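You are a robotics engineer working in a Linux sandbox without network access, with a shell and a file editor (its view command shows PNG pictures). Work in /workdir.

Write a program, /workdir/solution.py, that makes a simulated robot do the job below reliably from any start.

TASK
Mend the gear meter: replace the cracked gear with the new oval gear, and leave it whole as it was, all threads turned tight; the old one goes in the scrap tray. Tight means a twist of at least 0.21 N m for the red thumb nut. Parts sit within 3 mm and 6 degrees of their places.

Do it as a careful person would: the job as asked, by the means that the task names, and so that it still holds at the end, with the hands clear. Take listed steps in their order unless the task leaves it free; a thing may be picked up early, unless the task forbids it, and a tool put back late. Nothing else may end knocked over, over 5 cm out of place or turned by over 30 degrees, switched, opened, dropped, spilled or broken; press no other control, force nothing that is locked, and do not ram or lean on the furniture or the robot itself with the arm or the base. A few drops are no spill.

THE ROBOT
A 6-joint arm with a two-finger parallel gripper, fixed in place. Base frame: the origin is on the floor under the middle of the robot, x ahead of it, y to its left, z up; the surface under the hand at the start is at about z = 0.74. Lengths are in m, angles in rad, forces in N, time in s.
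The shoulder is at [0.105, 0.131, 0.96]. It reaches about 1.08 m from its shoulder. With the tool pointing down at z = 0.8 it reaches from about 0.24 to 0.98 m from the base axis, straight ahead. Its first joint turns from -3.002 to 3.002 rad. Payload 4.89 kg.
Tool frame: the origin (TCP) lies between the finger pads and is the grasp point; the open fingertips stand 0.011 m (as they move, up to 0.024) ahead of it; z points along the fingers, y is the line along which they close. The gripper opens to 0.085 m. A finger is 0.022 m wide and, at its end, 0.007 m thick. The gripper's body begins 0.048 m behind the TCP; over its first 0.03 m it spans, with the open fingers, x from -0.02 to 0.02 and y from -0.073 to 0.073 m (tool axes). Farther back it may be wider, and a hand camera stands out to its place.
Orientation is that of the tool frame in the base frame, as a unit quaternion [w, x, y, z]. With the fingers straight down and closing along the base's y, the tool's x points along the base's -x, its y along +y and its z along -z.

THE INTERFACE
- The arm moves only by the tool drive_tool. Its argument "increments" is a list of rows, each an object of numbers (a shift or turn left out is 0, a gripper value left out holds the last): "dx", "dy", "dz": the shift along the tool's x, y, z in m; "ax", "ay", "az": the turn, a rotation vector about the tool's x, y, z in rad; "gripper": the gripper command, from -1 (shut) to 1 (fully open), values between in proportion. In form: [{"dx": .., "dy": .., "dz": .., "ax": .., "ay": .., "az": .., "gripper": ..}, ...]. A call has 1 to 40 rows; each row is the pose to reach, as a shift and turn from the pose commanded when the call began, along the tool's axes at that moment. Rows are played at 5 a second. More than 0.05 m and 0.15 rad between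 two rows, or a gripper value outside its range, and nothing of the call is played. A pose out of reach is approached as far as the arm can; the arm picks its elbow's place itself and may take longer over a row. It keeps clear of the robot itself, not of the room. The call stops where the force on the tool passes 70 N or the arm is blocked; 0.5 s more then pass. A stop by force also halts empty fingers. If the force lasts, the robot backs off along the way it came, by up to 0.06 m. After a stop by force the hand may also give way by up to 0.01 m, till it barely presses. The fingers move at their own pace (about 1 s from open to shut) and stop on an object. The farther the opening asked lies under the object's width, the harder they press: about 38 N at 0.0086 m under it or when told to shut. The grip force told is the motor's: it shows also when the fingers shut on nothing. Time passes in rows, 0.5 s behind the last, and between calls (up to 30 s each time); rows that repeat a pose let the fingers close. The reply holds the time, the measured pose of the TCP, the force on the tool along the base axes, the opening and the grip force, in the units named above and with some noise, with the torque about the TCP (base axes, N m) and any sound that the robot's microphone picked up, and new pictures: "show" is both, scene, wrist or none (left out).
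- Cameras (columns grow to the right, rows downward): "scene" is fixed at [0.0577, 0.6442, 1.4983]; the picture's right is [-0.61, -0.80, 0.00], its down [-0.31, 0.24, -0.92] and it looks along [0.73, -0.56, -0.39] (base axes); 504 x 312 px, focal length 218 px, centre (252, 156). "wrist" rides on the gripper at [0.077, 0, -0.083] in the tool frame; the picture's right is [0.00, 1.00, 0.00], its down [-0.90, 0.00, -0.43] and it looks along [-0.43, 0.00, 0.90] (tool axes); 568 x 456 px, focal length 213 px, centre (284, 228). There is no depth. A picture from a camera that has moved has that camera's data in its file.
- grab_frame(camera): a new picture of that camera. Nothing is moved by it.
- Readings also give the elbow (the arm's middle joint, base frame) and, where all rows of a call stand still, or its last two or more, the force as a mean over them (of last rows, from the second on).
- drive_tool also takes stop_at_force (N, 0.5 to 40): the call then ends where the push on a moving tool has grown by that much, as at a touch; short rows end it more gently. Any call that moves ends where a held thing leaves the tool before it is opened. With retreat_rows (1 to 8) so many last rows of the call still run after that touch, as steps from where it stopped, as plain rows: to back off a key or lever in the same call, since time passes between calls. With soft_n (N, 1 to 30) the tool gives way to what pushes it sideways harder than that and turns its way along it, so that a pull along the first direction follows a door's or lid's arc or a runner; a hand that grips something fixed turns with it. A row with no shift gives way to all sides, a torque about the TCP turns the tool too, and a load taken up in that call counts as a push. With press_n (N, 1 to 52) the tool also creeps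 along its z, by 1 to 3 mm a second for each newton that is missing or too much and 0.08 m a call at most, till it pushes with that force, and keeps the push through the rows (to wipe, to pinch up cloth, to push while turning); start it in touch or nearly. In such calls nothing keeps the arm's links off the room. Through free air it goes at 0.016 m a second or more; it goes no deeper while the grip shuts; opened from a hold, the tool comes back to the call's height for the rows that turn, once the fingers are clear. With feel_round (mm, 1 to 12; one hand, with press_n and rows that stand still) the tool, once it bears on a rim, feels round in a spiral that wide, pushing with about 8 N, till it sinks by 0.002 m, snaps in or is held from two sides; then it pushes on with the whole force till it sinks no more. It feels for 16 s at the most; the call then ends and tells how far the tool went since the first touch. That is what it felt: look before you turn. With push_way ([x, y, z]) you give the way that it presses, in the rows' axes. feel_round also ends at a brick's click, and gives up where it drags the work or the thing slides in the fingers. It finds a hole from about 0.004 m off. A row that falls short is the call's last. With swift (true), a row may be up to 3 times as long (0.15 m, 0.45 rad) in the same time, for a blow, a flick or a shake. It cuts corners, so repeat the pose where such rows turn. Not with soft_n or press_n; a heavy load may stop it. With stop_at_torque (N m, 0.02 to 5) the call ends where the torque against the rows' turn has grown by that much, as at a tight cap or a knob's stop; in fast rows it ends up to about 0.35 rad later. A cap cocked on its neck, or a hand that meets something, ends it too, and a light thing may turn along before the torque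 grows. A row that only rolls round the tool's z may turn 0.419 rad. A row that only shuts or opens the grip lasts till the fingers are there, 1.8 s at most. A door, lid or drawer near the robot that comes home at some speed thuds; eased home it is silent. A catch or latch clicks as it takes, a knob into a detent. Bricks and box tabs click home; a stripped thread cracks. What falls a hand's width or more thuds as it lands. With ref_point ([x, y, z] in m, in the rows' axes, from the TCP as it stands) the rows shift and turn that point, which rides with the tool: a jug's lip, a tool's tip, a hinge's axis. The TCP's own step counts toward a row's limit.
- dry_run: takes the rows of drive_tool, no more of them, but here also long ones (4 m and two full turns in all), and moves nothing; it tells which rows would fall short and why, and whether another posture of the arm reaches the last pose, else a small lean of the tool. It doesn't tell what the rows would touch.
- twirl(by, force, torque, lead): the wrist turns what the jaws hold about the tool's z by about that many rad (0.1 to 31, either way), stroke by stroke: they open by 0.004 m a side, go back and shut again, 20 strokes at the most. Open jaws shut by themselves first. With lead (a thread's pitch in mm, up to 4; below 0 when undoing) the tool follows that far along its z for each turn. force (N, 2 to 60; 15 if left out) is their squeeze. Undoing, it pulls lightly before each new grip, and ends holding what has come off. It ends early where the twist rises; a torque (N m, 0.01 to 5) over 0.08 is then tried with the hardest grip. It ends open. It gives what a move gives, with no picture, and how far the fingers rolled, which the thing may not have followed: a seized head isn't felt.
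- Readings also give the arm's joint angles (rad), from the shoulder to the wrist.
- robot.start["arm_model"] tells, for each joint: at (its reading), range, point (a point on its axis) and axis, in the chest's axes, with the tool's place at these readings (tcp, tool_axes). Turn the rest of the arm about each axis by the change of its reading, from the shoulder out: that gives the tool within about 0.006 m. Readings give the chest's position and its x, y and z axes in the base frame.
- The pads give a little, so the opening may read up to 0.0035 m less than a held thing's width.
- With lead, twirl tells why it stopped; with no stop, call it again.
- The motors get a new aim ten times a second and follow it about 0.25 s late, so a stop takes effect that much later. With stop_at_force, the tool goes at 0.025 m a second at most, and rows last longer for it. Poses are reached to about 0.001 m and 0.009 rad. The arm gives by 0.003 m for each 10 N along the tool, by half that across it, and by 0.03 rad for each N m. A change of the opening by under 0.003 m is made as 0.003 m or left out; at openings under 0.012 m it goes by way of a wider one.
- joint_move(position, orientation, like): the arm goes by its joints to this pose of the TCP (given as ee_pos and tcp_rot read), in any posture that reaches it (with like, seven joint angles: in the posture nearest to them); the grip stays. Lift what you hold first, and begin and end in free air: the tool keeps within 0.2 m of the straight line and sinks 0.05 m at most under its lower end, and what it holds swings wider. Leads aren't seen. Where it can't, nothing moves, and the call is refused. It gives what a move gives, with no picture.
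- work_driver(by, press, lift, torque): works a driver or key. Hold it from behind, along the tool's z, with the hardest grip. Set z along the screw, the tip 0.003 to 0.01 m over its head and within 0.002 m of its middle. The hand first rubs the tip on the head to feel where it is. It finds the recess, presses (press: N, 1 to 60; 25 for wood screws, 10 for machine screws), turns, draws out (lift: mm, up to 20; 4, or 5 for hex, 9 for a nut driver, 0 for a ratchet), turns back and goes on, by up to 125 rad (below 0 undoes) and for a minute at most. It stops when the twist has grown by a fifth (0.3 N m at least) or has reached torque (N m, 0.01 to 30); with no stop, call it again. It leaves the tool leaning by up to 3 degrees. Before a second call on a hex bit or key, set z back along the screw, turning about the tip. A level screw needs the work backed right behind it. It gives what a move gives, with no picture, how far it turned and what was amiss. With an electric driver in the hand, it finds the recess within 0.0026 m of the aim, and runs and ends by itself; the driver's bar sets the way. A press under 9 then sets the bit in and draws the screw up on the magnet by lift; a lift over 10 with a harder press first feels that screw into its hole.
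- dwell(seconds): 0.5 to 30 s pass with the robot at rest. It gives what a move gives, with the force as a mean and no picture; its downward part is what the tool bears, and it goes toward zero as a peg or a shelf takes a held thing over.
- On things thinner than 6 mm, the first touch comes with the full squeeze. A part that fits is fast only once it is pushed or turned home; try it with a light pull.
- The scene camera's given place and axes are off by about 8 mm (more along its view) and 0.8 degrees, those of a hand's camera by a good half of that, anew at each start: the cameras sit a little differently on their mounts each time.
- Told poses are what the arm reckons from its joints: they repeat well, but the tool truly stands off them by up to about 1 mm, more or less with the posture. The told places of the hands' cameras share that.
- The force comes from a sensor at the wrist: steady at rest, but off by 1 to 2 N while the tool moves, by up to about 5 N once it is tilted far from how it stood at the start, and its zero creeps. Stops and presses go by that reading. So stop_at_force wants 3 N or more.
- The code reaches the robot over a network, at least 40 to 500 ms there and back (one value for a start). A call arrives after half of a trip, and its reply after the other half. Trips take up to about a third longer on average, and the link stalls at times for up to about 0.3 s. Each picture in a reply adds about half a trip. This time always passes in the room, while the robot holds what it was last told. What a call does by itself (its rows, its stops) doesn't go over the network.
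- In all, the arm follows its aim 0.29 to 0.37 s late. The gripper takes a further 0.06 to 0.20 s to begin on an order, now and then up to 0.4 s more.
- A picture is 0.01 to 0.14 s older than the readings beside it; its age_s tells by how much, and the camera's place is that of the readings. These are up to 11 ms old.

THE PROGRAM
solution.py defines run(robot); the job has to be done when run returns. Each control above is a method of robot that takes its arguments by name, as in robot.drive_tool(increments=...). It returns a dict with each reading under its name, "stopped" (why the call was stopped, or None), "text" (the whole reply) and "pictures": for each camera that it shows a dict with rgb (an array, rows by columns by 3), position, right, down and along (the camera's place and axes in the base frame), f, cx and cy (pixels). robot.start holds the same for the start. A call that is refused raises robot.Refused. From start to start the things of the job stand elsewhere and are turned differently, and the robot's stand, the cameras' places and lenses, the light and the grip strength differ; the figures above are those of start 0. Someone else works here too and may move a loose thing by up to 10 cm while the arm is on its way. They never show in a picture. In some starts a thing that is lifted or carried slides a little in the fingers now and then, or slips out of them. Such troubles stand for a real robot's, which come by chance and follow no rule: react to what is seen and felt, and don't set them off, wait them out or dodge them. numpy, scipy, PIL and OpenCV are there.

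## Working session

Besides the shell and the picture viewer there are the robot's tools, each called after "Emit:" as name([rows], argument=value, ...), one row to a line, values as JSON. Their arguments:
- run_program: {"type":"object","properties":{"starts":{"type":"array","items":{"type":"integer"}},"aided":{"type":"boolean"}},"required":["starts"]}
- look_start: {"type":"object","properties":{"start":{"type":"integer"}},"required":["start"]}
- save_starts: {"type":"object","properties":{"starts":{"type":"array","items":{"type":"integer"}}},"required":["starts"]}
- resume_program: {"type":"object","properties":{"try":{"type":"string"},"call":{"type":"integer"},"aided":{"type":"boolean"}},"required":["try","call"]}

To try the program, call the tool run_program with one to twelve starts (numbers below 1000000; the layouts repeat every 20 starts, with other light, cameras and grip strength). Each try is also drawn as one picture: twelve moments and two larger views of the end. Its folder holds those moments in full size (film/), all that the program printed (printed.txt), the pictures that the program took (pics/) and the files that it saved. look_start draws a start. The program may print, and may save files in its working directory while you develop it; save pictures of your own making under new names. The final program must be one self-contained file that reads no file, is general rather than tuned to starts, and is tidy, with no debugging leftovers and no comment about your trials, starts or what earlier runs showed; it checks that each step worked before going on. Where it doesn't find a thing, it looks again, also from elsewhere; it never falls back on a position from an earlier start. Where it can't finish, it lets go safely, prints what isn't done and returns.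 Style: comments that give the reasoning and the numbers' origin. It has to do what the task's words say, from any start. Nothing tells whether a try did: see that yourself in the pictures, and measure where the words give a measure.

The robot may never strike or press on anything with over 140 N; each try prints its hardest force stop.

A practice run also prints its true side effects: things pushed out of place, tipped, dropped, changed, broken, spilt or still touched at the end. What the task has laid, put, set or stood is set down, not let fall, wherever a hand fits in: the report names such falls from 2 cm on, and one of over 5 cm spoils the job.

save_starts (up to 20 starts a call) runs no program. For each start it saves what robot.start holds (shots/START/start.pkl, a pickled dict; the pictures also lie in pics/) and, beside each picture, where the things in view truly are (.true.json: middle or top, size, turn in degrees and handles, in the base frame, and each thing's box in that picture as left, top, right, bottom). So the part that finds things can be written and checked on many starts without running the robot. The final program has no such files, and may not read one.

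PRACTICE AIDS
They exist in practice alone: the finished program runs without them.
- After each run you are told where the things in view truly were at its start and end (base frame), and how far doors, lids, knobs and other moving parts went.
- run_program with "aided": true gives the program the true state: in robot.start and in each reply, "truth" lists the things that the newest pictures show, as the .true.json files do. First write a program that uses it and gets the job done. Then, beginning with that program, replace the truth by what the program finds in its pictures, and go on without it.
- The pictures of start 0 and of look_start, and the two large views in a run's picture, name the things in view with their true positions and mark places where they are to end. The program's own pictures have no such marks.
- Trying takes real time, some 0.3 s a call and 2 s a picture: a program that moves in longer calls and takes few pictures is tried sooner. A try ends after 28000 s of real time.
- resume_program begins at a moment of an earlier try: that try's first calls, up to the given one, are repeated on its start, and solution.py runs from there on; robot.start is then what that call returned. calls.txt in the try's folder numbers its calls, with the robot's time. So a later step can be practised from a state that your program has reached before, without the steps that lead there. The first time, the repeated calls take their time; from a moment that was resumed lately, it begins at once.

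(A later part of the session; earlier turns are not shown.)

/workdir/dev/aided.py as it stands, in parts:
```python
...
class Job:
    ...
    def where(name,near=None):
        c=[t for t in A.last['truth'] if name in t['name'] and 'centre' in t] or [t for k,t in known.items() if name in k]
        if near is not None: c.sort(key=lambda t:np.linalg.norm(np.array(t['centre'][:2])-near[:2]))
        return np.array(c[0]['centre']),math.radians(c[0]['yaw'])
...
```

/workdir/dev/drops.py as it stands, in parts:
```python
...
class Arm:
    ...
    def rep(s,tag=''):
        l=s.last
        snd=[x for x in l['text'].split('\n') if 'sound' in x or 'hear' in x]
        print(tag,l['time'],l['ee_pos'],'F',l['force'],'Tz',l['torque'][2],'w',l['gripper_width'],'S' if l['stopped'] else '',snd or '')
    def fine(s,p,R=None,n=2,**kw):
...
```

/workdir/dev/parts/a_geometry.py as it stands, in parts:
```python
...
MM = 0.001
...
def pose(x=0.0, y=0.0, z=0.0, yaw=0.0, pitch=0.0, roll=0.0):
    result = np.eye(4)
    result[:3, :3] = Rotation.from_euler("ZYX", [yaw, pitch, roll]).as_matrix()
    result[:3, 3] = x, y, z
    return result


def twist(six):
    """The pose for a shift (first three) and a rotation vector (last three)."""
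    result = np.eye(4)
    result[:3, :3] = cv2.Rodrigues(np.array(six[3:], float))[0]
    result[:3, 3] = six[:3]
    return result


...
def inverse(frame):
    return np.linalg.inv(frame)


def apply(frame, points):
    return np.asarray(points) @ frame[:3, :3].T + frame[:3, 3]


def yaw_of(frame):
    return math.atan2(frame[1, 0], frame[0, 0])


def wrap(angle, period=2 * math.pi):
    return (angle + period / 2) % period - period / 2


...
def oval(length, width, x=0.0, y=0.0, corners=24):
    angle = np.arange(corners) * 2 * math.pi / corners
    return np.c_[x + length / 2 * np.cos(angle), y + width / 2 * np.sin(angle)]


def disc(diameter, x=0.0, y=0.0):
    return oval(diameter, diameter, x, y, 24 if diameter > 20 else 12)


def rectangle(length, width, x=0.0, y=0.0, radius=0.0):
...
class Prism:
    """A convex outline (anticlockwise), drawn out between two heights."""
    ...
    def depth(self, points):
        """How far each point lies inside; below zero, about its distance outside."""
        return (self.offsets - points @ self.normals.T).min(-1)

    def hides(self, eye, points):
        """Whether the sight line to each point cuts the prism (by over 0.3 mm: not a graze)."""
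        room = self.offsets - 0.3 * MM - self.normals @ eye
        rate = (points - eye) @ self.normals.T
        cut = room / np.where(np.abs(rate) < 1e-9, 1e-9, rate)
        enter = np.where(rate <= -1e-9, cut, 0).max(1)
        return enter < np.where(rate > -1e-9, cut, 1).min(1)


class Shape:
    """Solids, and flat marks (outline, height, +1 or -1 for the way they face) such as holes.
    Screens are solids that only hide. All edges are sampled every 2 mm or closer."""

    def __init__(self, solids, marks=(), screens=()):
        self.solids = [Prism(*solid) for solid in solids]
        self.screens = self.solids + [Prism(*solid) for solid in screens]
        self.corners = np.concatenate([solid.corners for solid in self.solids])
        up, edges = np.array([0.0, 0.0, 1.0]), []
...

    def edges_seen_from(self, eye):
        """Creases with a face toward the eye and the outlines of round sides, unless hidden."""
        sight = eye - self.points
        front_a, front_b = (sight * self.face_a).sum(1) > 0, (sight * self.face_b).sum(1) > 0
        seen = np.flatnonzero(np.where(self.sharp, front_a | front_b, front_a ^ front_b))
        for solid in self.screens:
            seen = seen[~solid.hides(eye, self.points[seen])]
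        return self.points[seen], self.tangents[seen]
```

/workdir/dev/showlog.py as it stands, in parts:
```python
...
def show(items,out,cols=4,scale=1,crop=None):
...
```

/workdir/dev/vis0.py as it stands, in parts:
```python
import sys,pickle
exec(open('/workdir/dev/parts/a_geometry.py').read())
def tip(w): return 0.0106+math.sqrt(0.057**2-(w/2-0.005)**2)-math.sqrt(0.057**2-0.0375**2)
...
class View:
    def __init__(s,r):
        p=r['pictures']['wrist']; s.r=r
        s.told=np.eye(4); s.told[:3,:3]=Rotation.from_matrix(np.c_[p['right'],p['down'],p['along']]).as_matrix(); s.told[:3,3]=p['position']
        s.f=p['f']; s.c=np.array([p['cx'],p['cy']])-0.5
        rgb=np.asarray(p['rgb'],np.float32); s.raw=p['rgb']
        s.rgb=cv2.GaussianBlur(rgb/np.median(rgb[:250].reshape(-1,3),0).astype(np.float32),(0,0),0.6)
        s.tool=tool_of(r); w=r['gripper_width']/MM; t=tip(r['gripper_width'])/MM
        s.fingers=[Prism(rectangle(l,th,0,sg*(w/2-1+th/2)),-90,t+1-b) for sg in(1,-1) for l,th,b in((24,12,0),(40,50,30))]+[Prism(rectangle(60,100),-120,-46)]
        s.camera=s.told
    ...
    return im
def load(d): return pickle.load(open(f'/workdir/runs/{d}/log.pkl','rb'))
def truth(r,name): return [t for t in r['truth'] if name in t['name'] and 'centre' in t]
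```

View /tmp/a.png

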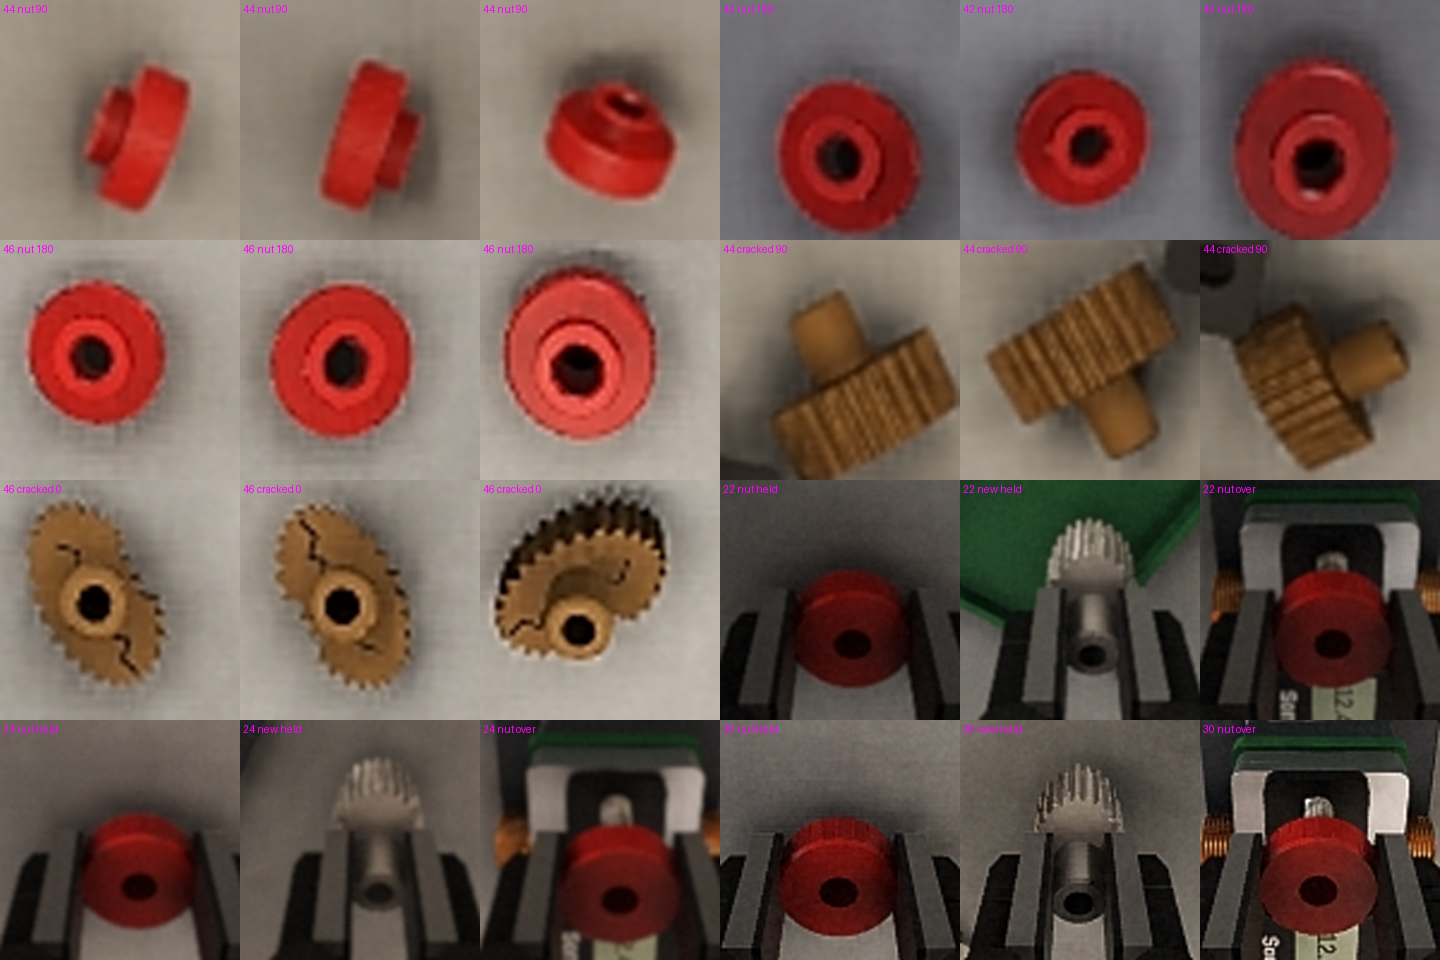

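```bash
cd /workdir && python3 - <<'EOF'
s=open('dev/parts/a_geometry.py').read()
a=s.index('    def hides(self'); b=s.index('class Shape')
s=s[:a]+'''    def entry(self, eye, rays):
        """The multiple of each ray at which it enters (0.3 mm deep, so no graze), or infinity."""
        room = self.offsets - 0.3 * MM - self.normals @ eye
        rate = rays @ self.normals.T
        cut = room / np.where(np.abs(rate) < 1e-9, 1e-9, rate)
        enter = np.where(rate <= -1e-9, cut, 0).max(-1)
        return np.where(enter < np.where(rate > -1e-9, cut, np.inf).min(-1), enter, np.inf)


'''+s[b:]
a=s.index('    def edges_seen_from')
s=s[:a]+'''    def facing(self, eyes, which=slice(None)):
        """Which samples show from each eye: creases that face it, and outlines of round sides."""
        points, a, b = self.points[which], self.face_a[which], self.face_b[which]
        front_a, front_b = eyes @ a.T > (points * a).sum(1), eyes @ b.T > (points * b).sum(1)
        return np.where(self.sharp[which], front_a | front_b, front_a ^ front_b)

    def edges_seen_from(self, eye):
        seen = np.flatnonzero(self.facing(eye))
        for solid in self.screens:
            seen = seen[solid.entry(eye, self.points[seen] - eye) >= 1]
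        return self.points[seen], self.tangents[seen]
'''
open('dev/parts/a_geometry.py','w').write(s)
EOF
cat > dev/parts/b_models.py <<'EOF'


# ---------------------------------------------------------------- the meter and its parts
# Sizes are the meter's own, in mm. A part's origin is the middle of its underside. The meter's
# frame stands on the bench: x along the studs, y toward the back, z up.

STUD_X, STUD_TOP = 45, 85
SHAFT_X, POCKET_FLOOR = 15.5, 26


def holes(diameter, x, height, facing):
    return [(disc(diameter, side * x), height, facing) for side in (-1, 1)]


def tray(length, width, height, wall=4):
    return ([(rectangle(length, width), 0, wall)]
            + [(rectangle(length, wall, 0, side * (width - wall) / 2), 0, height) for side in (-1, 1)]
            + [(rectangle(wall, width, side * (length - wall) / 2), 0, height) for side in (-1, 1)])


class Kind:
    """What a thing looks like. Patches are points inside it that show its colour."""

    def __init__(self, shape, colour, patches):
        self.shape, self.colour, self.patches = shape, colour, np.array(patches, float) * MM
        self.height = shape.corners[:, 2].max()
        self.middle = np.array([0, 0, self.height / 2])
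        self.reach = np.linalg.norm(shape.corners[:, :2], axis=1).max()


def spread_over(xs, ys, z):
    return [(x, y, z) for x in xs for y in ys]


def gear(colour):
    shape = Shape([(oval(36, 22), 0, 15.5), (disc(13), 15.5, 31)], [(disc(6.4), 31, 1), (disc(6.4), 0, -1)])
    return Kind(shape, colour, spread_over((10, -10), (3, -3), 10) + [(4.5, 0, 27), (-4.5, 0, 27)])


NUT = Kind(Shape([(disc(28), 5.5, 14.7), (disc(16), 0, 5.5)], [(disc(8), 14.7, 1), (disc(8), 0, -1)]),
           "red", spread_over((7, -7), (7, -7), 10))
NEW_GEAR, OLD_GEAR, ROTOR = gear("white"), gear("brown"), gear("blue")
SEALING = Kind(Shape([(rectangle(114, 56, radius=5), 0, 8)],
                     [mark for face in ((8, 1), (0, -1)) for size in ((9, STUD_X), (14, SHAFT_X))
                      for mark in holes(*size, *face)]),
               "green", spread_over((0, -25, 25, -50, 50), (20, -20), 4))
COVER = Kind(Shape([(rectangle(110, 52, radius=5), 0, 14)],
                   holes(9, STUD_X, 14, 1) + holes(9, STUD_X, 0, -1) + holes(14, SHAFT_X, 0, -1)),
             "grey", spread_over((0, -25, 25, -48, 48), (19, -19), 7))
COUNTER = Kind(Shape([(rectangle(110, 29.5, radius=5), 0, 6), (rectangle(39, 43), 0, 20)],
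                     [(rectangle(32.5, 18.5, 0, 3), 20, 1)] + holes(9, STUD_X, 6, 1) + holes(9, STUD_X, 0, -1)),
               "dark", spread_over((35, -35, 50, -50), (9, -9), 3))
SCRAP_TRAY = Kind(Shape(tray(120, 90, 22)), "red", spread_over((45, -45, 0), (30, -30), 3))

BASE_PLATE = (rectangle(170, 96), 0, 6.5)
HOUSING = (rectangle(110, 52), 0, 42)
PIPES = (rectangle(26, 92), 0, 36)
STUDS = [(disc(8, side * STUD_X), 0, STUD_TOP) for side in (-1, 1)]
BODY = [Prism(*solid) for solid in (BASE_PLATE, HOUSING, PIPES, *STUDS)]
METER = Kind(Shape([(disc(28, side * STUD_X), 75.5, 84.7) for side in (-1, 1)]
                   + [(rectangle(110, 52, radius=5), 50, 64), (rectangle(110, 29.5, radius=5), 64, 70),
                      (rectangle(39, 43), 64, 84), BASE_PLATE],
                   holes(7.5, STUD_X, 84.7, 1) + [(rectangle(32.5, 18.5, 0, 3), 84, 1)],
                   [(rectangle(114, 56), 42, 50), HOUSING, PIPES]),
             "red", spread_over((52, 38, -38, -52), (7, -7), 82))


# ---------------------------------------------------------------- the hand

def tip_reach(opening):
    """How far the fingertips stand ahead of the TCP: they swing on links 57 mm long."""
    return 0.0106 + math.sqrt(0.057 ** 2 - (opening / 2 - 0.005) ** 2) - math.sqrt(0.057 ** 2 - 0.0375 ** 2)


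def hand_solids(opening):
    """Pads, their links and the palm in the tool's frame, a little oversize."""
    half, tip = opening / MM / 2 - 1, tip_reach(opening) / MM + 1
    return ([Prism(rectangle(width, thick, 0, side * (half + gap + thick / 2)), -90, tip - back)
             for side in (-1, 1) for width, thick, gap, back in ((24, 10, 0, 0), (24, 16, 0, 10), (40, 50, 4, 36))]
            + [Prism(rectangle(60, 100), -120, -46)])
EOF
cat > dev/parts/c_vision.py <<'EOF'


# ---------------------------------------------------------------- seeing

def colour_mask(rgb, colour):
    """Where a picture, scaled so that the grey bench reads (1, 1, 1), has this colour."""
    r, g, b = cv2.split(rgb + 0.03)
    high, low = np.maximum(np.maximum(r, g), b), np.minimum(np.minimum(r, g), b)
    if colour == "white":
        return (high < 1.3 * low) & (g > 1.08 * cv2.blur(g, (41, 41)))
    return {"red": (r > 1.9 * g) & (r > 1.9 * b),
            "green": (g > 1.35 * r) & (g > 1.1 * b),
            "brown": (r > 1.15 * g) & (r < 1.9 * g) & (g > 1.2 * b),
            "blue": b > 1.5 * r,
            "dark": (high < 0.55) & (high < 1.6 * low),
            "grey": (high < 1.3 * low) & (low > 0.3)}[colour]


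class View:
    """One picture with its camera's pose, and per pixel the depth of known things that hide others."""

    DIRECTIONS = 8

    def __init__(self, picture, white, camera):
        self.camera, self.focal = camera, picture["f"]
        self.centre = np.array([picture["cx"], picture["cy"]]) - 0.5
        self.rgb = cv2.GaussianBlur((picture["rgb"] / white).astype(np.float32), (0, 0), 0.6)
        self.log = np.log(self.rgb + 0.3)  # an edge then counts the same in light and in shade
        self.depth = np.full(self.rgb.shape[:2], np.inf, np.float32)
        self.depth[:4] = self.depth[-4:] = self.depth[:, :4] = self.depth[:, -4:] = 0
        self.masks, self.edge_maps = {}, None

    def pixels(self, points):
        """Pixels of points given in the camera's frame."""
        return points[..., :2] / np.maximum(points[..., 2:], 0.005) * self.focal + self.centre

    def cells(self, points):
        """Row and column of such points, and whether nothing known hides them."""
        pixel = np.rint(self.pixels(points)).astype(np.int32)
        cell = pixel[..., 1].clip(0, self.depth.shape[0] - 1), pixel[..., 0].clip(0, self.depth.shape[1] - 1)
        return cell, (points[..., 2] > 0.005) & (points[..., 2] < self.depth[cell] + 2 * MM)

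    def screen(self, solids, frame):
        """Enters known solids, standing at this pose, as hiding what lies behind them."""
        to_camera = inverse(self.camera) @ frame
        back = inverse(to_camera)
        for solid in solids:
            (rows, columns), _ = self.cells(apply(to_camera, solid.corners))
            box = np.s_[rows.min():rows.max() + 1, columns.min():columns.max() + 1]
            row, column = np.mgrid[box]
            rays = np.dstack([column - self.centre[0], row - self.centre[1], 0 * row + self.focal]) / self.focal
            self.depth[box] = np.minimum(self.depth[box], solid.entry(back[:3, 3], rays @ back[:3, :3].T))

    def mask(self, colour):
        if colour not in self.masks:
            self.masks[colour] = cv2.GaussianBlur(colour_mask(self.rgb, colour).astype(np.float32), (0, 0), 1.2)
        return self.masks[colour]

    def edges(self, shape, placed):
        """The visible edge samples of a shape placed in the camera's frame: points, pixels, normals."""
        points, tangents = shape.edges_seen_from(inverse(placed)[:3, 3])
        seen = self.cells(apply(placed, points))[1]
        points, tangents = points[seen], tangents[seen]
        pixels = self.pixels(apply(placed, points))
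        along = self.pixels(apply(placed, points + 0.1 * MM * tangents)) - pixels
        along /= np.linalg.norm(along, axis=1, keepdims=True) + 1e-12
        return points, pixels, np.c_[along[:, 1], -along[:, 0]]

    def nearest_edge(self, pixels, normals, reach):
        """Along each normal: the offset of the best edge within about reach pixels, and its merit (0 to 1)."""
        end = math.ceil(2 * reach) + 1.5
        steps = np.arange(-end, end + 0.1, 0.5)
        at = (pixels[:, None] + normals[:, None] * steps[:, None]).astype(np.float32)
        profile = cv2.remap(self.log, at[..., 0], at[..., 1], cv2.INTER_LINEAR, borderMode=cv2.BORDER_REPLICATE)
        slope = np.linalg.norm(profile[:, 2:] - profile[:, :-2], axis=2)
        before, peak, after, steps = slope[:, :-2], slope[:, 1:-1], slope[:, 2:], steps[2:-2]
        merit = ((peak >= before) & (peak > after)) * saturate(peak) * np.exp(-0.5 * (steps / reach) ** 2)
        best = np.arange(len(merit)), merit.argmax(1)
        bend = np.minimum(before[best] - 2 * peak[best] + after[best], -1e-6)
        return steps[best[1]] + 0.25 * np.clip((before[best] - after[best]) / bend, -1, 1), merit[best]

    def rough_edges(self, shape, poses):
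        """For many poses at once: the summed edge strength near some 100 samples, and their number."""
        if self.edge_maps is None:
            soft = cv2.GaussianBlur(self.log, (0, 0), 0.8)
            dx, dy = (cv2.Sobel(soft, -1, *order, scale=1 / 8) for order in ((1, 0), (0, 1)))
            total, self.edge_maps = np.sqrt((dx ** 2 + dy ** 2).sum(2)) + 1e-6, []
            for angle in np.arange(self.DIRECTIONS) * math.pi / self.DIRECTIONS:
                across = np.linalg.norm(dy * math.cos(angle) - dx * math.sin(angle), axis=2)
                strength = cv2.dilate(saturate(total) * (across / total) ** 8, np.ones((3, 3)))
                self.edge_maps.append(cv2.GaussianBlur(strength, (0, 0), 1.5))
            self.edge_maps = np.array(self.edge_maps)
        which = slice(None, None, max(1, len(shape.points) // 100) | 1)
        placed = (inverse(self.camera) @ poses).astype(np.float32)
        turn, shift = placed[:, :3, :3].transpose(0, 2, 1), placed[:, None, :3, 3]
        pose_of, sample = np.nonzero(shape.facing(-(shift @ placed[:, :3, :3])[:, 0], which))
        points = (shape.points[which].astype(np.float32) @ turn + shift)[pose_of, sample]
        along = (shape.tangents[which].astype(np.float32) @ turn)[pose_of, sample]
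        along = along[:, :2] * points[:, 2:] - points[:, :2] * along[:, 2:]
        direction = np.rint(np.arctan2(along[:, 1], along[:, 0]) / math.pi * self.DIRECTIONS).astype(int)
        cell, seen = self.cells(points)
        strength = self.edge_maps[(direction % self.DIRECTIONS, *cell)]
        return np.array([np.bincount(pose_of, weights, len(poses)) for weights in (strength * seen, seen)])


def saturate(slope):
    """A step of 6 % per pixel is clearly above the grain; stronger ones count little more."""
    return slope ** 2 / (slope ** 2 + 0.06 ** 2)


def fit(shape, views, place, spread, reaches=(4, 3, 2, 1.5, 1, 1)):
    """Draws a shape onto the pictures' edges. place(view, values) is its pose in that camera's
    frame; the values start at zero and are expected to be about as large as spread.
    Returns the values and the merit of every edge sample."""
    spread = np.array(spread, float)
    values, unit = np.zeros(len(spread)), np.eye(len(spread))
    for reach in reaches:
        rows = []
        for view in views:
            points, pixels, normals = view.edges(shape, place(view, values * spread))
            if len(points):
                moved = [view.pixels(apply(place(view, (values + 0.01 * u) * spread), points)) for u in unit]
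                rates = ((np.array(moved) - pixels) * normals).sum(2).T / 0.01
                rows.append((rates, *view.nearest_edge(pixels, normals, reach)))
        if not rows:
            return values * spread, np.zeros(1)
        rates, offsets, merit = map(np.concatenate, zip(*rows))
        step = np.zeros(len(values))
        for _ in range(5):
            weight = merit / (1 + ((offsets - rates @ step) / (0.5 * reach)) ** 2)
            step = np.linalg.solve(rates.T @ (rates * weight[:, None]) + unit, rates.T @ (weight * offsets) - values)
        values += step
    return values * spread, merit


def colour_share(kind, views, poses, patches=slice(None)):
    """For each pose, how much of the thing's visible patches has its colour."""
    points = kind.patches[patches] @ poses[:, :3, :3].transpose(0, 2, 1) + poses[:, None, :3, 3]
    coloured = count = 0
    for view in views:
        cell, seen = view.cells(apply(inverse(view.camera), points))
        coloured, count = coloured + (view.mask(kind.colour)[cell] * seen).sum(1), count + seen.sum(1)
    return coloured / np.maximum(count, 1)


class Sighting:
    """A thing's pose as fitted from a guess. spread tells how far it may be off, in shifts (m) and
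    turns (rad) along the given axes (the frame's own if none) about the thing's middle."""

    def __init__(self, kind, views, guess, spread, axes=None):
        pivot = np.eye(4) if axes is None else axes.copy()
        pivot[:3, 3] = apply(guess, kind.middle)
        rest, inverses = inverse(pivot) @ guess, {view: inverse(view.camera) @ pivot for view in views}
        values, merit = fit(kind.shape, views, lambda view, six: inverses[view] @ twist(six) @ rest,
                            np.maximum(spread, 1e-6))
        self.pose = pivot @ twist(values) @ rest
        self.colour = colour_share(kind, views, self.pose[None])[0]
        self.match = merit.sum() / (len(merit) + 10)  # so that a few samples can't make a match
        # Between look-alike poses, each edge that is there speaks for one and each missing against.
        self.evidence = (merit * min(1, self.colour / 0.7) - 0.35).sum()


FLAT = (5 * MM, 5 * MM, 0, 0, 0, 0.1)
FREE = (5 * MM, 5 * MM, 5 * MM, 0.1, 0.1, 0.1)


def best_of(count, scores, poses, kind, apart):
    """The indices of the best poses, one for each cell of place and of lie."""
    order = np.argsort(-scores)
    middles = poses[order, :3, :3] @ kind.middle + poses[order, :3, 3]
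    cells = np.rint(np.c_[middles[:, :2] / apart, poses[order, 2, 2] * 1.4])
    return order[np.sort(np.unique(cells, axis=0, return_index=True)[1])[:count]]


def search(kind, views, centre, radius, tumbled=True, heights=(0.0, 0.004)):
    """Finds the pose within radius of centre that fits best: random poses are sifted by colour,
    the best of them climb on a rough edge score, and the few winners are fitted exactly."""
    random = np.random.default_rng(0)
    pool, draws = 3000, 300000
    angles = np.c_[random.uniform(-math.pi, math.pi, pool), np.zeros((pool, 2))]
    if tumbled:  # upright, on a side or upside down, and a third leaning anyhow
        angles[:, 2] = random.choice([0, 0, math.pi / 2, math.pi], pool)
        angles[::3, 1:] = random.uniform(-1, 1, (pool // 3, 2)) * (0.6, math.pi)
    turns = Rotation.from_euler("ZYX", angles).as_matrix()
    lowest = (turns[:, 2] @ kind.shape.corners.T).min(1)
    drawn = random.integers(pool, size=draws)
    poses = np.tile(np.eye(4, dtype=np.float32), (draws, 1, 1))
    poses[:, :3, :3] = turns[drawn]
    poses[:, :2, 3] = centre[:2] + random.uniform(-radius, radius, (draws, 2))
    poses[:, 2, 3] = random.uniform(*heights, draws) - lowest[drawn]
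    if tumbled:  # it may lie on another part or, near the meter, on that
        near = (np.abs(poses[:, :2, 3]) < (0.07, 0.05)).all(1)
        poses[::3, 2, 3] += (random.uniform(0, 1, draws) * np.where(near, 0.08, 0.02))[::3]
    poses = poses[colour_share(kind, views, poses, slice(2)) > 0.6][:60000]
    if not len(poses):
        return None

    def score(poses):
        strength, count = np.concatenate([sum(view.rough_edges(kind.shape, batch) for view in views)
                                          for batch in np.array_split(poses, len(poses) // 4000 + 1)], axis=1)
        return strength / (count + 8 * len(views)) * colour_share(kind, views, poses)

    scores, free = score(poses), np.array([1, 1, tumbled, tumbled, tumbled, 1])
    for keep, size in ((200, 5), (100, 4), (50, 3), (30, 2), (20, 1.5), (12, 1)):
        kept = best_of(keep, scores, poses, kind, 10 * MM)
        trials = np.repeat(poses[kept], 40, axis=0)
        jitter = random.normal(size=(len(trials), 6)) * free * size * MM * (random.random((len(trials), 6)) < 0.6)
        middles = trials[:, :3, :3] @ kind.middle + trials[:, :3, 3] + jitter[:, :3]
        trials[:, :3, :3] = Rotation.from_rotvec(jitter[:, 3:] / kind.reach).as_matrix() @ trials[:, :3, :3]
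        trials[:, :3, 3] = middles - trials[:, :3, :3] @ kind.middle
        poses, scores = np.r_[poses[kept], trials], np.r_[scores[kept], score(trials)]

    def fitted(guess):
        return Sighting(kind, views, guess, FREE if tumbled else FLAT)

    best = max((fitted(poses[i].astype(float)) for i in best_of(8, scores, poses, kind, 10 * MM)),
               key=lambda sighting: sighting.evidence)
    # Turned end for end or over, most parts look nearly the same: let the details decide.
    twins = [pose(yaw=math.pi)] + [pose(z=kind.height, yaw=yaw, roll=math.pi) for yaw in (0, math.pi)] * tumbled
    return max([best] + [fitted(best.pose @ twin) for twin in twins], key=lambda sighting: sighting.evidence)
EOF
cat > dev/vis.py <<'EOF'
import sys,pickle,time
for f in ('a_geometry','b_models','c_vision'): exec(compile(open(f'/workdir/dev/parts/{f}.py').read(),f,'exec'))
sys.path.insert(0,'/workdir/dev'); from showlog import show
np.set_printoptions(suppress=True,linewidth=160)
def tool_of(r):
    q=r['tcp_rot']; T=np.eye(4); T[:3,:3]=Rotation.from_quat([q[1],q[2],q[3],q[0]]).as_matrix(); T[:3,3]=r['ee_pos']; return T
def told_of(r):
    p=r['pictures']['wrist']; T=np.eye(4); T[:3,:3]=Rotation.from_matrix(np.c_[p['right'],p['down'],p['along']]).as_matrix(); T[:3,3]=p['position']; return T
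def load(d): return pickle.load(open(f'/workdir/runs/{d}/log.pkl','rb'))
def truth(r,name): return [t for t in r['truth'] if name in t['name'] and 'centre' in t]
class Run:
    def __init__(s,d):
        s.L=load(d); cal=[r for t,r in s.L if t in('cal','over')]
        s.white=np.median(s.L[0][1]['pictures']['wrist']['rgb'][:250].reshape(-1,3),0)
        c=truth(cal[-1],'counter')[0]; s.M=pose(*c['centre'][:2],0.74,math.radians(c['yaw'])); s.mount=np.eye(4)
        V=[s.view(r) for r in cal]
        q,m=fit(METER.shape,V,lambda v,q: inverse(v.camera@twist(q[:6]))@pose(*q[6:]),[.005]*3+[.01]*3+[.003,.003,.00003,.01],(12,8,6,5,3,2,1.5,1,1,1))
        s.q=q; s.m=m.mean(); s.M0=s.M; s.M=s.M@pose(*q[6:]); s.mount=twist(q[:6])
    def view(s,r,body=False):
        if isinstance(r,int): r=s.L[r][1]
        v=View(r['pictures']['wrist'],s.white,inverse(s.M)@told_of(r)@s.mount); v.raw=r['pictures']['wrist']['rgb']; v.r=r
        v.tool=inverse(s.M)@tool_of(r); v.screen(hand_solids(r['gripper_width']),v.tool)
        if body: v.screen(BODY,np.eye(4))
        return v
    def tru(s,r,name,near=None):
        if isinstance(r,int): r=s.L[r][1]
        c=truth(r,name)
        if not c: return None
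        near=inverse(s.M0)@tool_of(r)[:,3] if near is None else near
        t=min(c,key=lambda t:np.linalg.norm(apply(inverse(s.M0),t['centre'])[:2]-near[:2]))
        return apply(inverse(s.M0),t['centre']),wrap(math.radians(t['yaw'])-yaw_of(s.M0)),t['tilt']
def draw(v,kind,T,scale=3,pad=15):
    pts,px,n=v.edges(kind.shape,inverse(v.camera)@T)
    if not len(px): return np.zeros((9,9,3),np.uint8)
    lo=np.maximum(px.min(0).astype(int)-pad,0); hi=px.max(0).astype(int)+pad
    im=cv2.resize(np.ascontiguousarray(v.raw[lo[1]:hi[1],lo[0]:hi[0]]).astype(np.uint8),None,fx=scale,fy=scale,interpolation=cv2.INTER_CUBIC)
    for p in px: cv2.circle(im,tuple(np.round((p-lo+0.5)*scale-0.5).astype(int).tolist()),1,(0,255,255),-1)
    return im
def tilt(T): return round(math.degrees(math.acos(np.clip(T[2,2],-1,1))))
KINDS={'nut':NUT,'counter':COUNTER,'cover':COVER,'sealing':SEALING,'cracked':OLD_GEAR,'oval':NEW_GEAR,'rotor':ROTOR}
EOF
cat > /tmp/t5.py <<'EOF'
exec(open('/workdir/dev/vis.py').read())
for st in map(int,sys.argv[1:]):
    R=Run(f'013_start{st}'); print('==',st,(R.q*1000).round(1),round(R.m,2))
    for i in range(6,len(R.L),3):
        name=R.L[i][0].split()[1]; V=[R.view(j,True) for j in (i,i+1,i+2)]; k=KINDS[name]
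        c=V[0].camera[:3,3]; t=time.time(); s=search(k,V,c,0.12); t=time.time()-t
        if s is None: print(name,'none'); continue
        m=apply(s.pose,k.middle); tr=R.tru(i,name,m)
        print(name,'err',((m-tr[0])*1000).round(1),'tilt',tilt(s.pose),tr[2],'yaw',round(math.degrees(wrap(yaw_of(s.pose)-tr[1]))),'m %.2f c %.2f e %.0f t %.1f'%(s.match,s.colour,s.evidence,t))
EOF
export OMP_NUM_THREADS=1; python3 /tmp/t5.py 40 42 44 46 > /tmp/o1 2>&1 & python3 /tmp/t5.py 48 49 55 59 > /tmp/o2 2>&1; wait; cat /tmp/o1 /tmp/o2
```

```text
== 40 [-0.1  2.3  2.3  2.   7.7 -0.  -0.  -0.   0.   1.9] 0.86
nut err [ 0.2  0.  -0.1] tilt 2 0 yaw 98 m 0.82 c 1.00 e 155 t 0.9
nut err [ 0.   0.2 -0.3] tilt 3 0 yaw -5 m 0.85 c 1.00 e 161 t 0.9
counter err [ 0.4  2.3 -2.6] tilt 76 50 yaw -2 m 0.60 c 0.77 e 294 t 2.0
cover err [-0.3  0.2  0.1] tilt 0 0 yaw -180 m 0.88 c 1.00 e 385 t 2.8
== 42 [ 1.1 -0.6 -4.3 12.1 -2.9  3.8  0.5 -0.1  0.   0.4] 0.85
nut err [ 0.5  0.  -1.1] tilt 3 0 yaw 71 m 0.87 c 1.00 e 163 t 0.8
nut err [ 0.3 -0.3  0.3] tilt 179 180 yaw 30 m 0.80 c 1.00 e 223 t 1.0
counter err [ 0.2  0.5 -0.2] tilt 1 0 yaw 0 m 0.78 c 1.00 e 504 t 2.0
cover err [ 0.4 -0.1 -0.2] tilt 179 180 yaw -179 m 0.84 c 1.00 e 509 t 3.0
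sealing err [0.7 0.2 0.3] tilt 149 31 yaw -180 m 0.83 c 1.00 e 471 t 1.5
cracked err [0.2 0.1 1.6] tilt 0 0 yaw 0 m 0.77 c 0.99 e 196 t 0.8
== 44 [-1.6 -1.1 -5.3 -0.8 -2.7  4.4 -0.5 -0.1 -0.   0.4] 0.83
nut err [ 0.4  0.3 -1.9] tilt 85 90 yaw 170 m 0.76 c 1.00 e 172 t 0.8
nut err [-0.3 -0.6 -1.8] tilt 91 90 yaw 171 m 0.76 c 1.00 e 174 t 1.0
counter err [ 0.2 -0.3 -0.1] tilt 16 16 yaw 0 m 0.78 c 1.00 e 461 t 2.0
cover err [-0.3 -3.9 -0.2] tilt 81 90 yaw -179 m 0.68 c 1.00 e 260 t 2.7
sealing err [ 0.1 -0.3 -0.2] tilt 0 180 yaw -180 m 0.87 c 1.00 e 537 t 1.3
cracked err [-0.2 -0.1 -0.2] tilt 92 90 yaw 0 m 0.81 c 0.99 e 224 t 0.8
== 46 [ 4.   1.4 -0.   0.9  2.8  2.8 -0.6 -0.4 -0.   1.1] 0.87
nut err [-0.  -0.4  0.2] tilt 5 0 yaw -104 m 0.90 c 1.00 e 174 t 0.8
nut err [-0.2 -0.2  0.8] tilt 179 180 yaw 105 m 0.84 c 1.00 e 242 t 1.0
counter err [ 0.7 -0.5  0.6] tilt 0 0 yaw 0 m 0.87 c 1.00 e 574 t 2.0
cover err [ 64.3 128.4 -33. ] tilt 126 25 yaw 154 m 0.55 c 1.00 e 211 t 2.8
sealing err [-128.3   47.1  -33.1] tilt 123 61 yaw 117 m 0.64 c 0.88 e 135 t 1.3
cracked err [ 0.2 -0.8  1.2] tilt 1 0 yaw -2 m 0.80 c 0.99 e 212 t 0.9
== 48 [ 2.1 -2.7  7.9  6.2 -2.7 -2.4  0.1 -0.4  0.   1.1] 0.85
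nut err [ 0.  -0.1 -0.3] tilt 179 180 yaw -114 m 0.79 c 1.00 e 222 t 0.8
nut err [-0.1 -0.1 -0.3] tilt 180 180 yaw 8 m 0.79 c 1.00 e 221 t 0.9
counter err [ 0.3  0.6 -0.2] tilt 0 0 yaw 0 m 0.82 c 1.00 e 542 t 2.0
cover err [ 0.1 -0.2  0.6] tilt 179 180 yaw -180 m 0.84 c 1.00 e 495 t 2.9
sealing err [ 0.   0.4 -0. ] tilt 35 35 yaw -180 m 0.82 c 1.00 e 470 t 1.6
cracked err [-0.5  0.4  1. ] tilt 1 0 yaw 179 m 0.76 c 0.99 e 182 t 1.0
== 49 [ 2.  -0.7  0.3 -0.9  0.4  6.9 -1.  -0.5 -0.   1.8] 0.72
nut err [-0.7 -0.8 -1. ] tilt 8 0 yaw -128 m 0.78 c 1.00 e 140 t 0.9
nut err [-0.9 -0.1 -1.5] tilt 4 0 yaw 24 m 0.77 c 1.00 e 135 t 1.0
counter err [ 0.2 -0.4 -0.1] tilt 178 180 yaw 0 m 0.61 c 1.00 e 285 t 2.3
cover err [-0.1 -0.5  1. ] tilt 177 180 yaw 180 m 0.73 c 1.00 e 328 t 2.9
sealing err [-0.  -0.6  2. ] tilt 1 0 yaw 180 m 0.75 c 0.99 e 383 t 1.2
cracked err [117.2 119.8  17.5] tilt 92 0 yaw 168 m 0.56 c 0.98 e 68 t 0.7
== 55 [-2.   1.9  0.7 -0.4  5.1 -1.3 -0.4 -0.5 -0.   2.5] 0.74
nut err [-0.6 -1.1 -0.5] tilt 8 0 yaw -153 m 0.78 c 1.00 e 138 t 0.9
nut err [-0.7 -1.4 -0.1] tilt 10 0 yaw -134 m 0.79 c 1.00 e 145 t 1.0
counter err [ 0.6  0.6 -1.1] tilt 2 0 yaw 0 m 0.70 c 1.00 e 398 t 1.8
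cover err [-0.9 -0.6  1.3] tilt 177 176 yaw 0 m 0.75 c 1.00 e 362 t 2.7
sealing err [ 0.  -0.7  0.3] tilt 90 90 yaw -1 m 0.72 c 1.00 e 394 t 1.1
cracked err [  9.8 -36.1  -3.7] tilt 84 0 yaw -165 m 0.54 c 0.72 e 66 t 0.7
== 59 [-1.   0.6  1.1  8.5 -0.  -0.2 -0.3  0.1  0.   1.5] 0.79
nut err [ 0.8 -0.8 -0. ] tilt 8 0 yaw -106 m 0.84 c 1.00 e 157 t 0.9
nut err [ 0.3 -1.3  0.5] tilt 8 0 yaw -108 m 0.85 c 1.00 e 163 t 1.0
counter err [ 1.3 -0.3  0.2] tilt 170 170 yaw 180 m 0.64 c 1.00 e 276 t 2.0
cover err [ 0.3 -0.   1.1] tilt 180 180 yaw 180 m 0.83 c 1.00 e 480 t 2.8
sealing err [0.8 0.  0.5] tilt 174 175 yaw 180 m 0.84 c 1.00 e 516 t 1.3
cracked err [0.2 0.  1.1] tilt 1 0 yaw 0 m 0.75 c 1.00 e 167 t 0.9
```

```bash
cd /workdir && cat > /tmp/t6.py <<'EOF'
exec(open('/workdir/dev/vis.py').read())
it=[]
for st,i in ((46,15),(46,18),(44,15),(49,21),(40,12)):
    R=Run(f'013_start{st}'); name=R.L[i][0].split()[1]; V=[R.view(j,True) for j in (i,i+1,i+2)]; k=KINDS[name]
    print([R.tru(j,name) for j in (i,i+1,i+2)])
    s=search(k,V,V[0].camera[:3,3],0.12)
    for v in V:
        im=np.array(v.raw).copy()
        for p in v.edges(k.shape,inverse(v.camera)@s.pose)[1]: im[int(p[1]+.5),int(p[0]+.5)]=(0,255,255)
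        it.append((f'{st} {name}',im[:300,60:500]))
show(it,'/tmp/a.png',3)
EOF
python3 /tmp/t6.py
```

```text
[(array([0.012, 0.001, 0.08 ]), 0.0, 25), (array([0.012, 0.001, 0.08 ]), 0.0, 25), (array([0.012, 0.001, 0.08 ]), 0.0, 25)]
[(array([-0.008, -0.02 ,  0.062]), 0.08726646259971638, 61), (array([-0.008, -0.02 ,  0.062]), 0.08726646259971638, 61), (array([-0.008, -0.02 ,  0.062]), 0.08726646259971638, 61)]
[(array([-0.007, -0.087,  0.026]), 0.017453292519943098, 90), (array([-0.007, -0.087,  0.026]), 0.017453292519943098, 90), (array([-0.007, -0.087,  0.026]), 0.017453292519943098, 90)]
[(array([-0.123, -0.154,  0.016]), 0.3141592653589793, 0), (array([-0.123, -0.154,  0.016]), 0.3141592653589793, 0), (array([-0.123, -0.154,  0.016]), 0.3141592653589793, 0)]
[(array([-0.044,  0.141,  0.023]), 0.05235987755982974, 50), (array([-0.044,  0.141,  0.023]), 0.05235987755982974, 50), (array([-0.044,  0.141,  0.023]), 0.05235987755982974, 50)]
```

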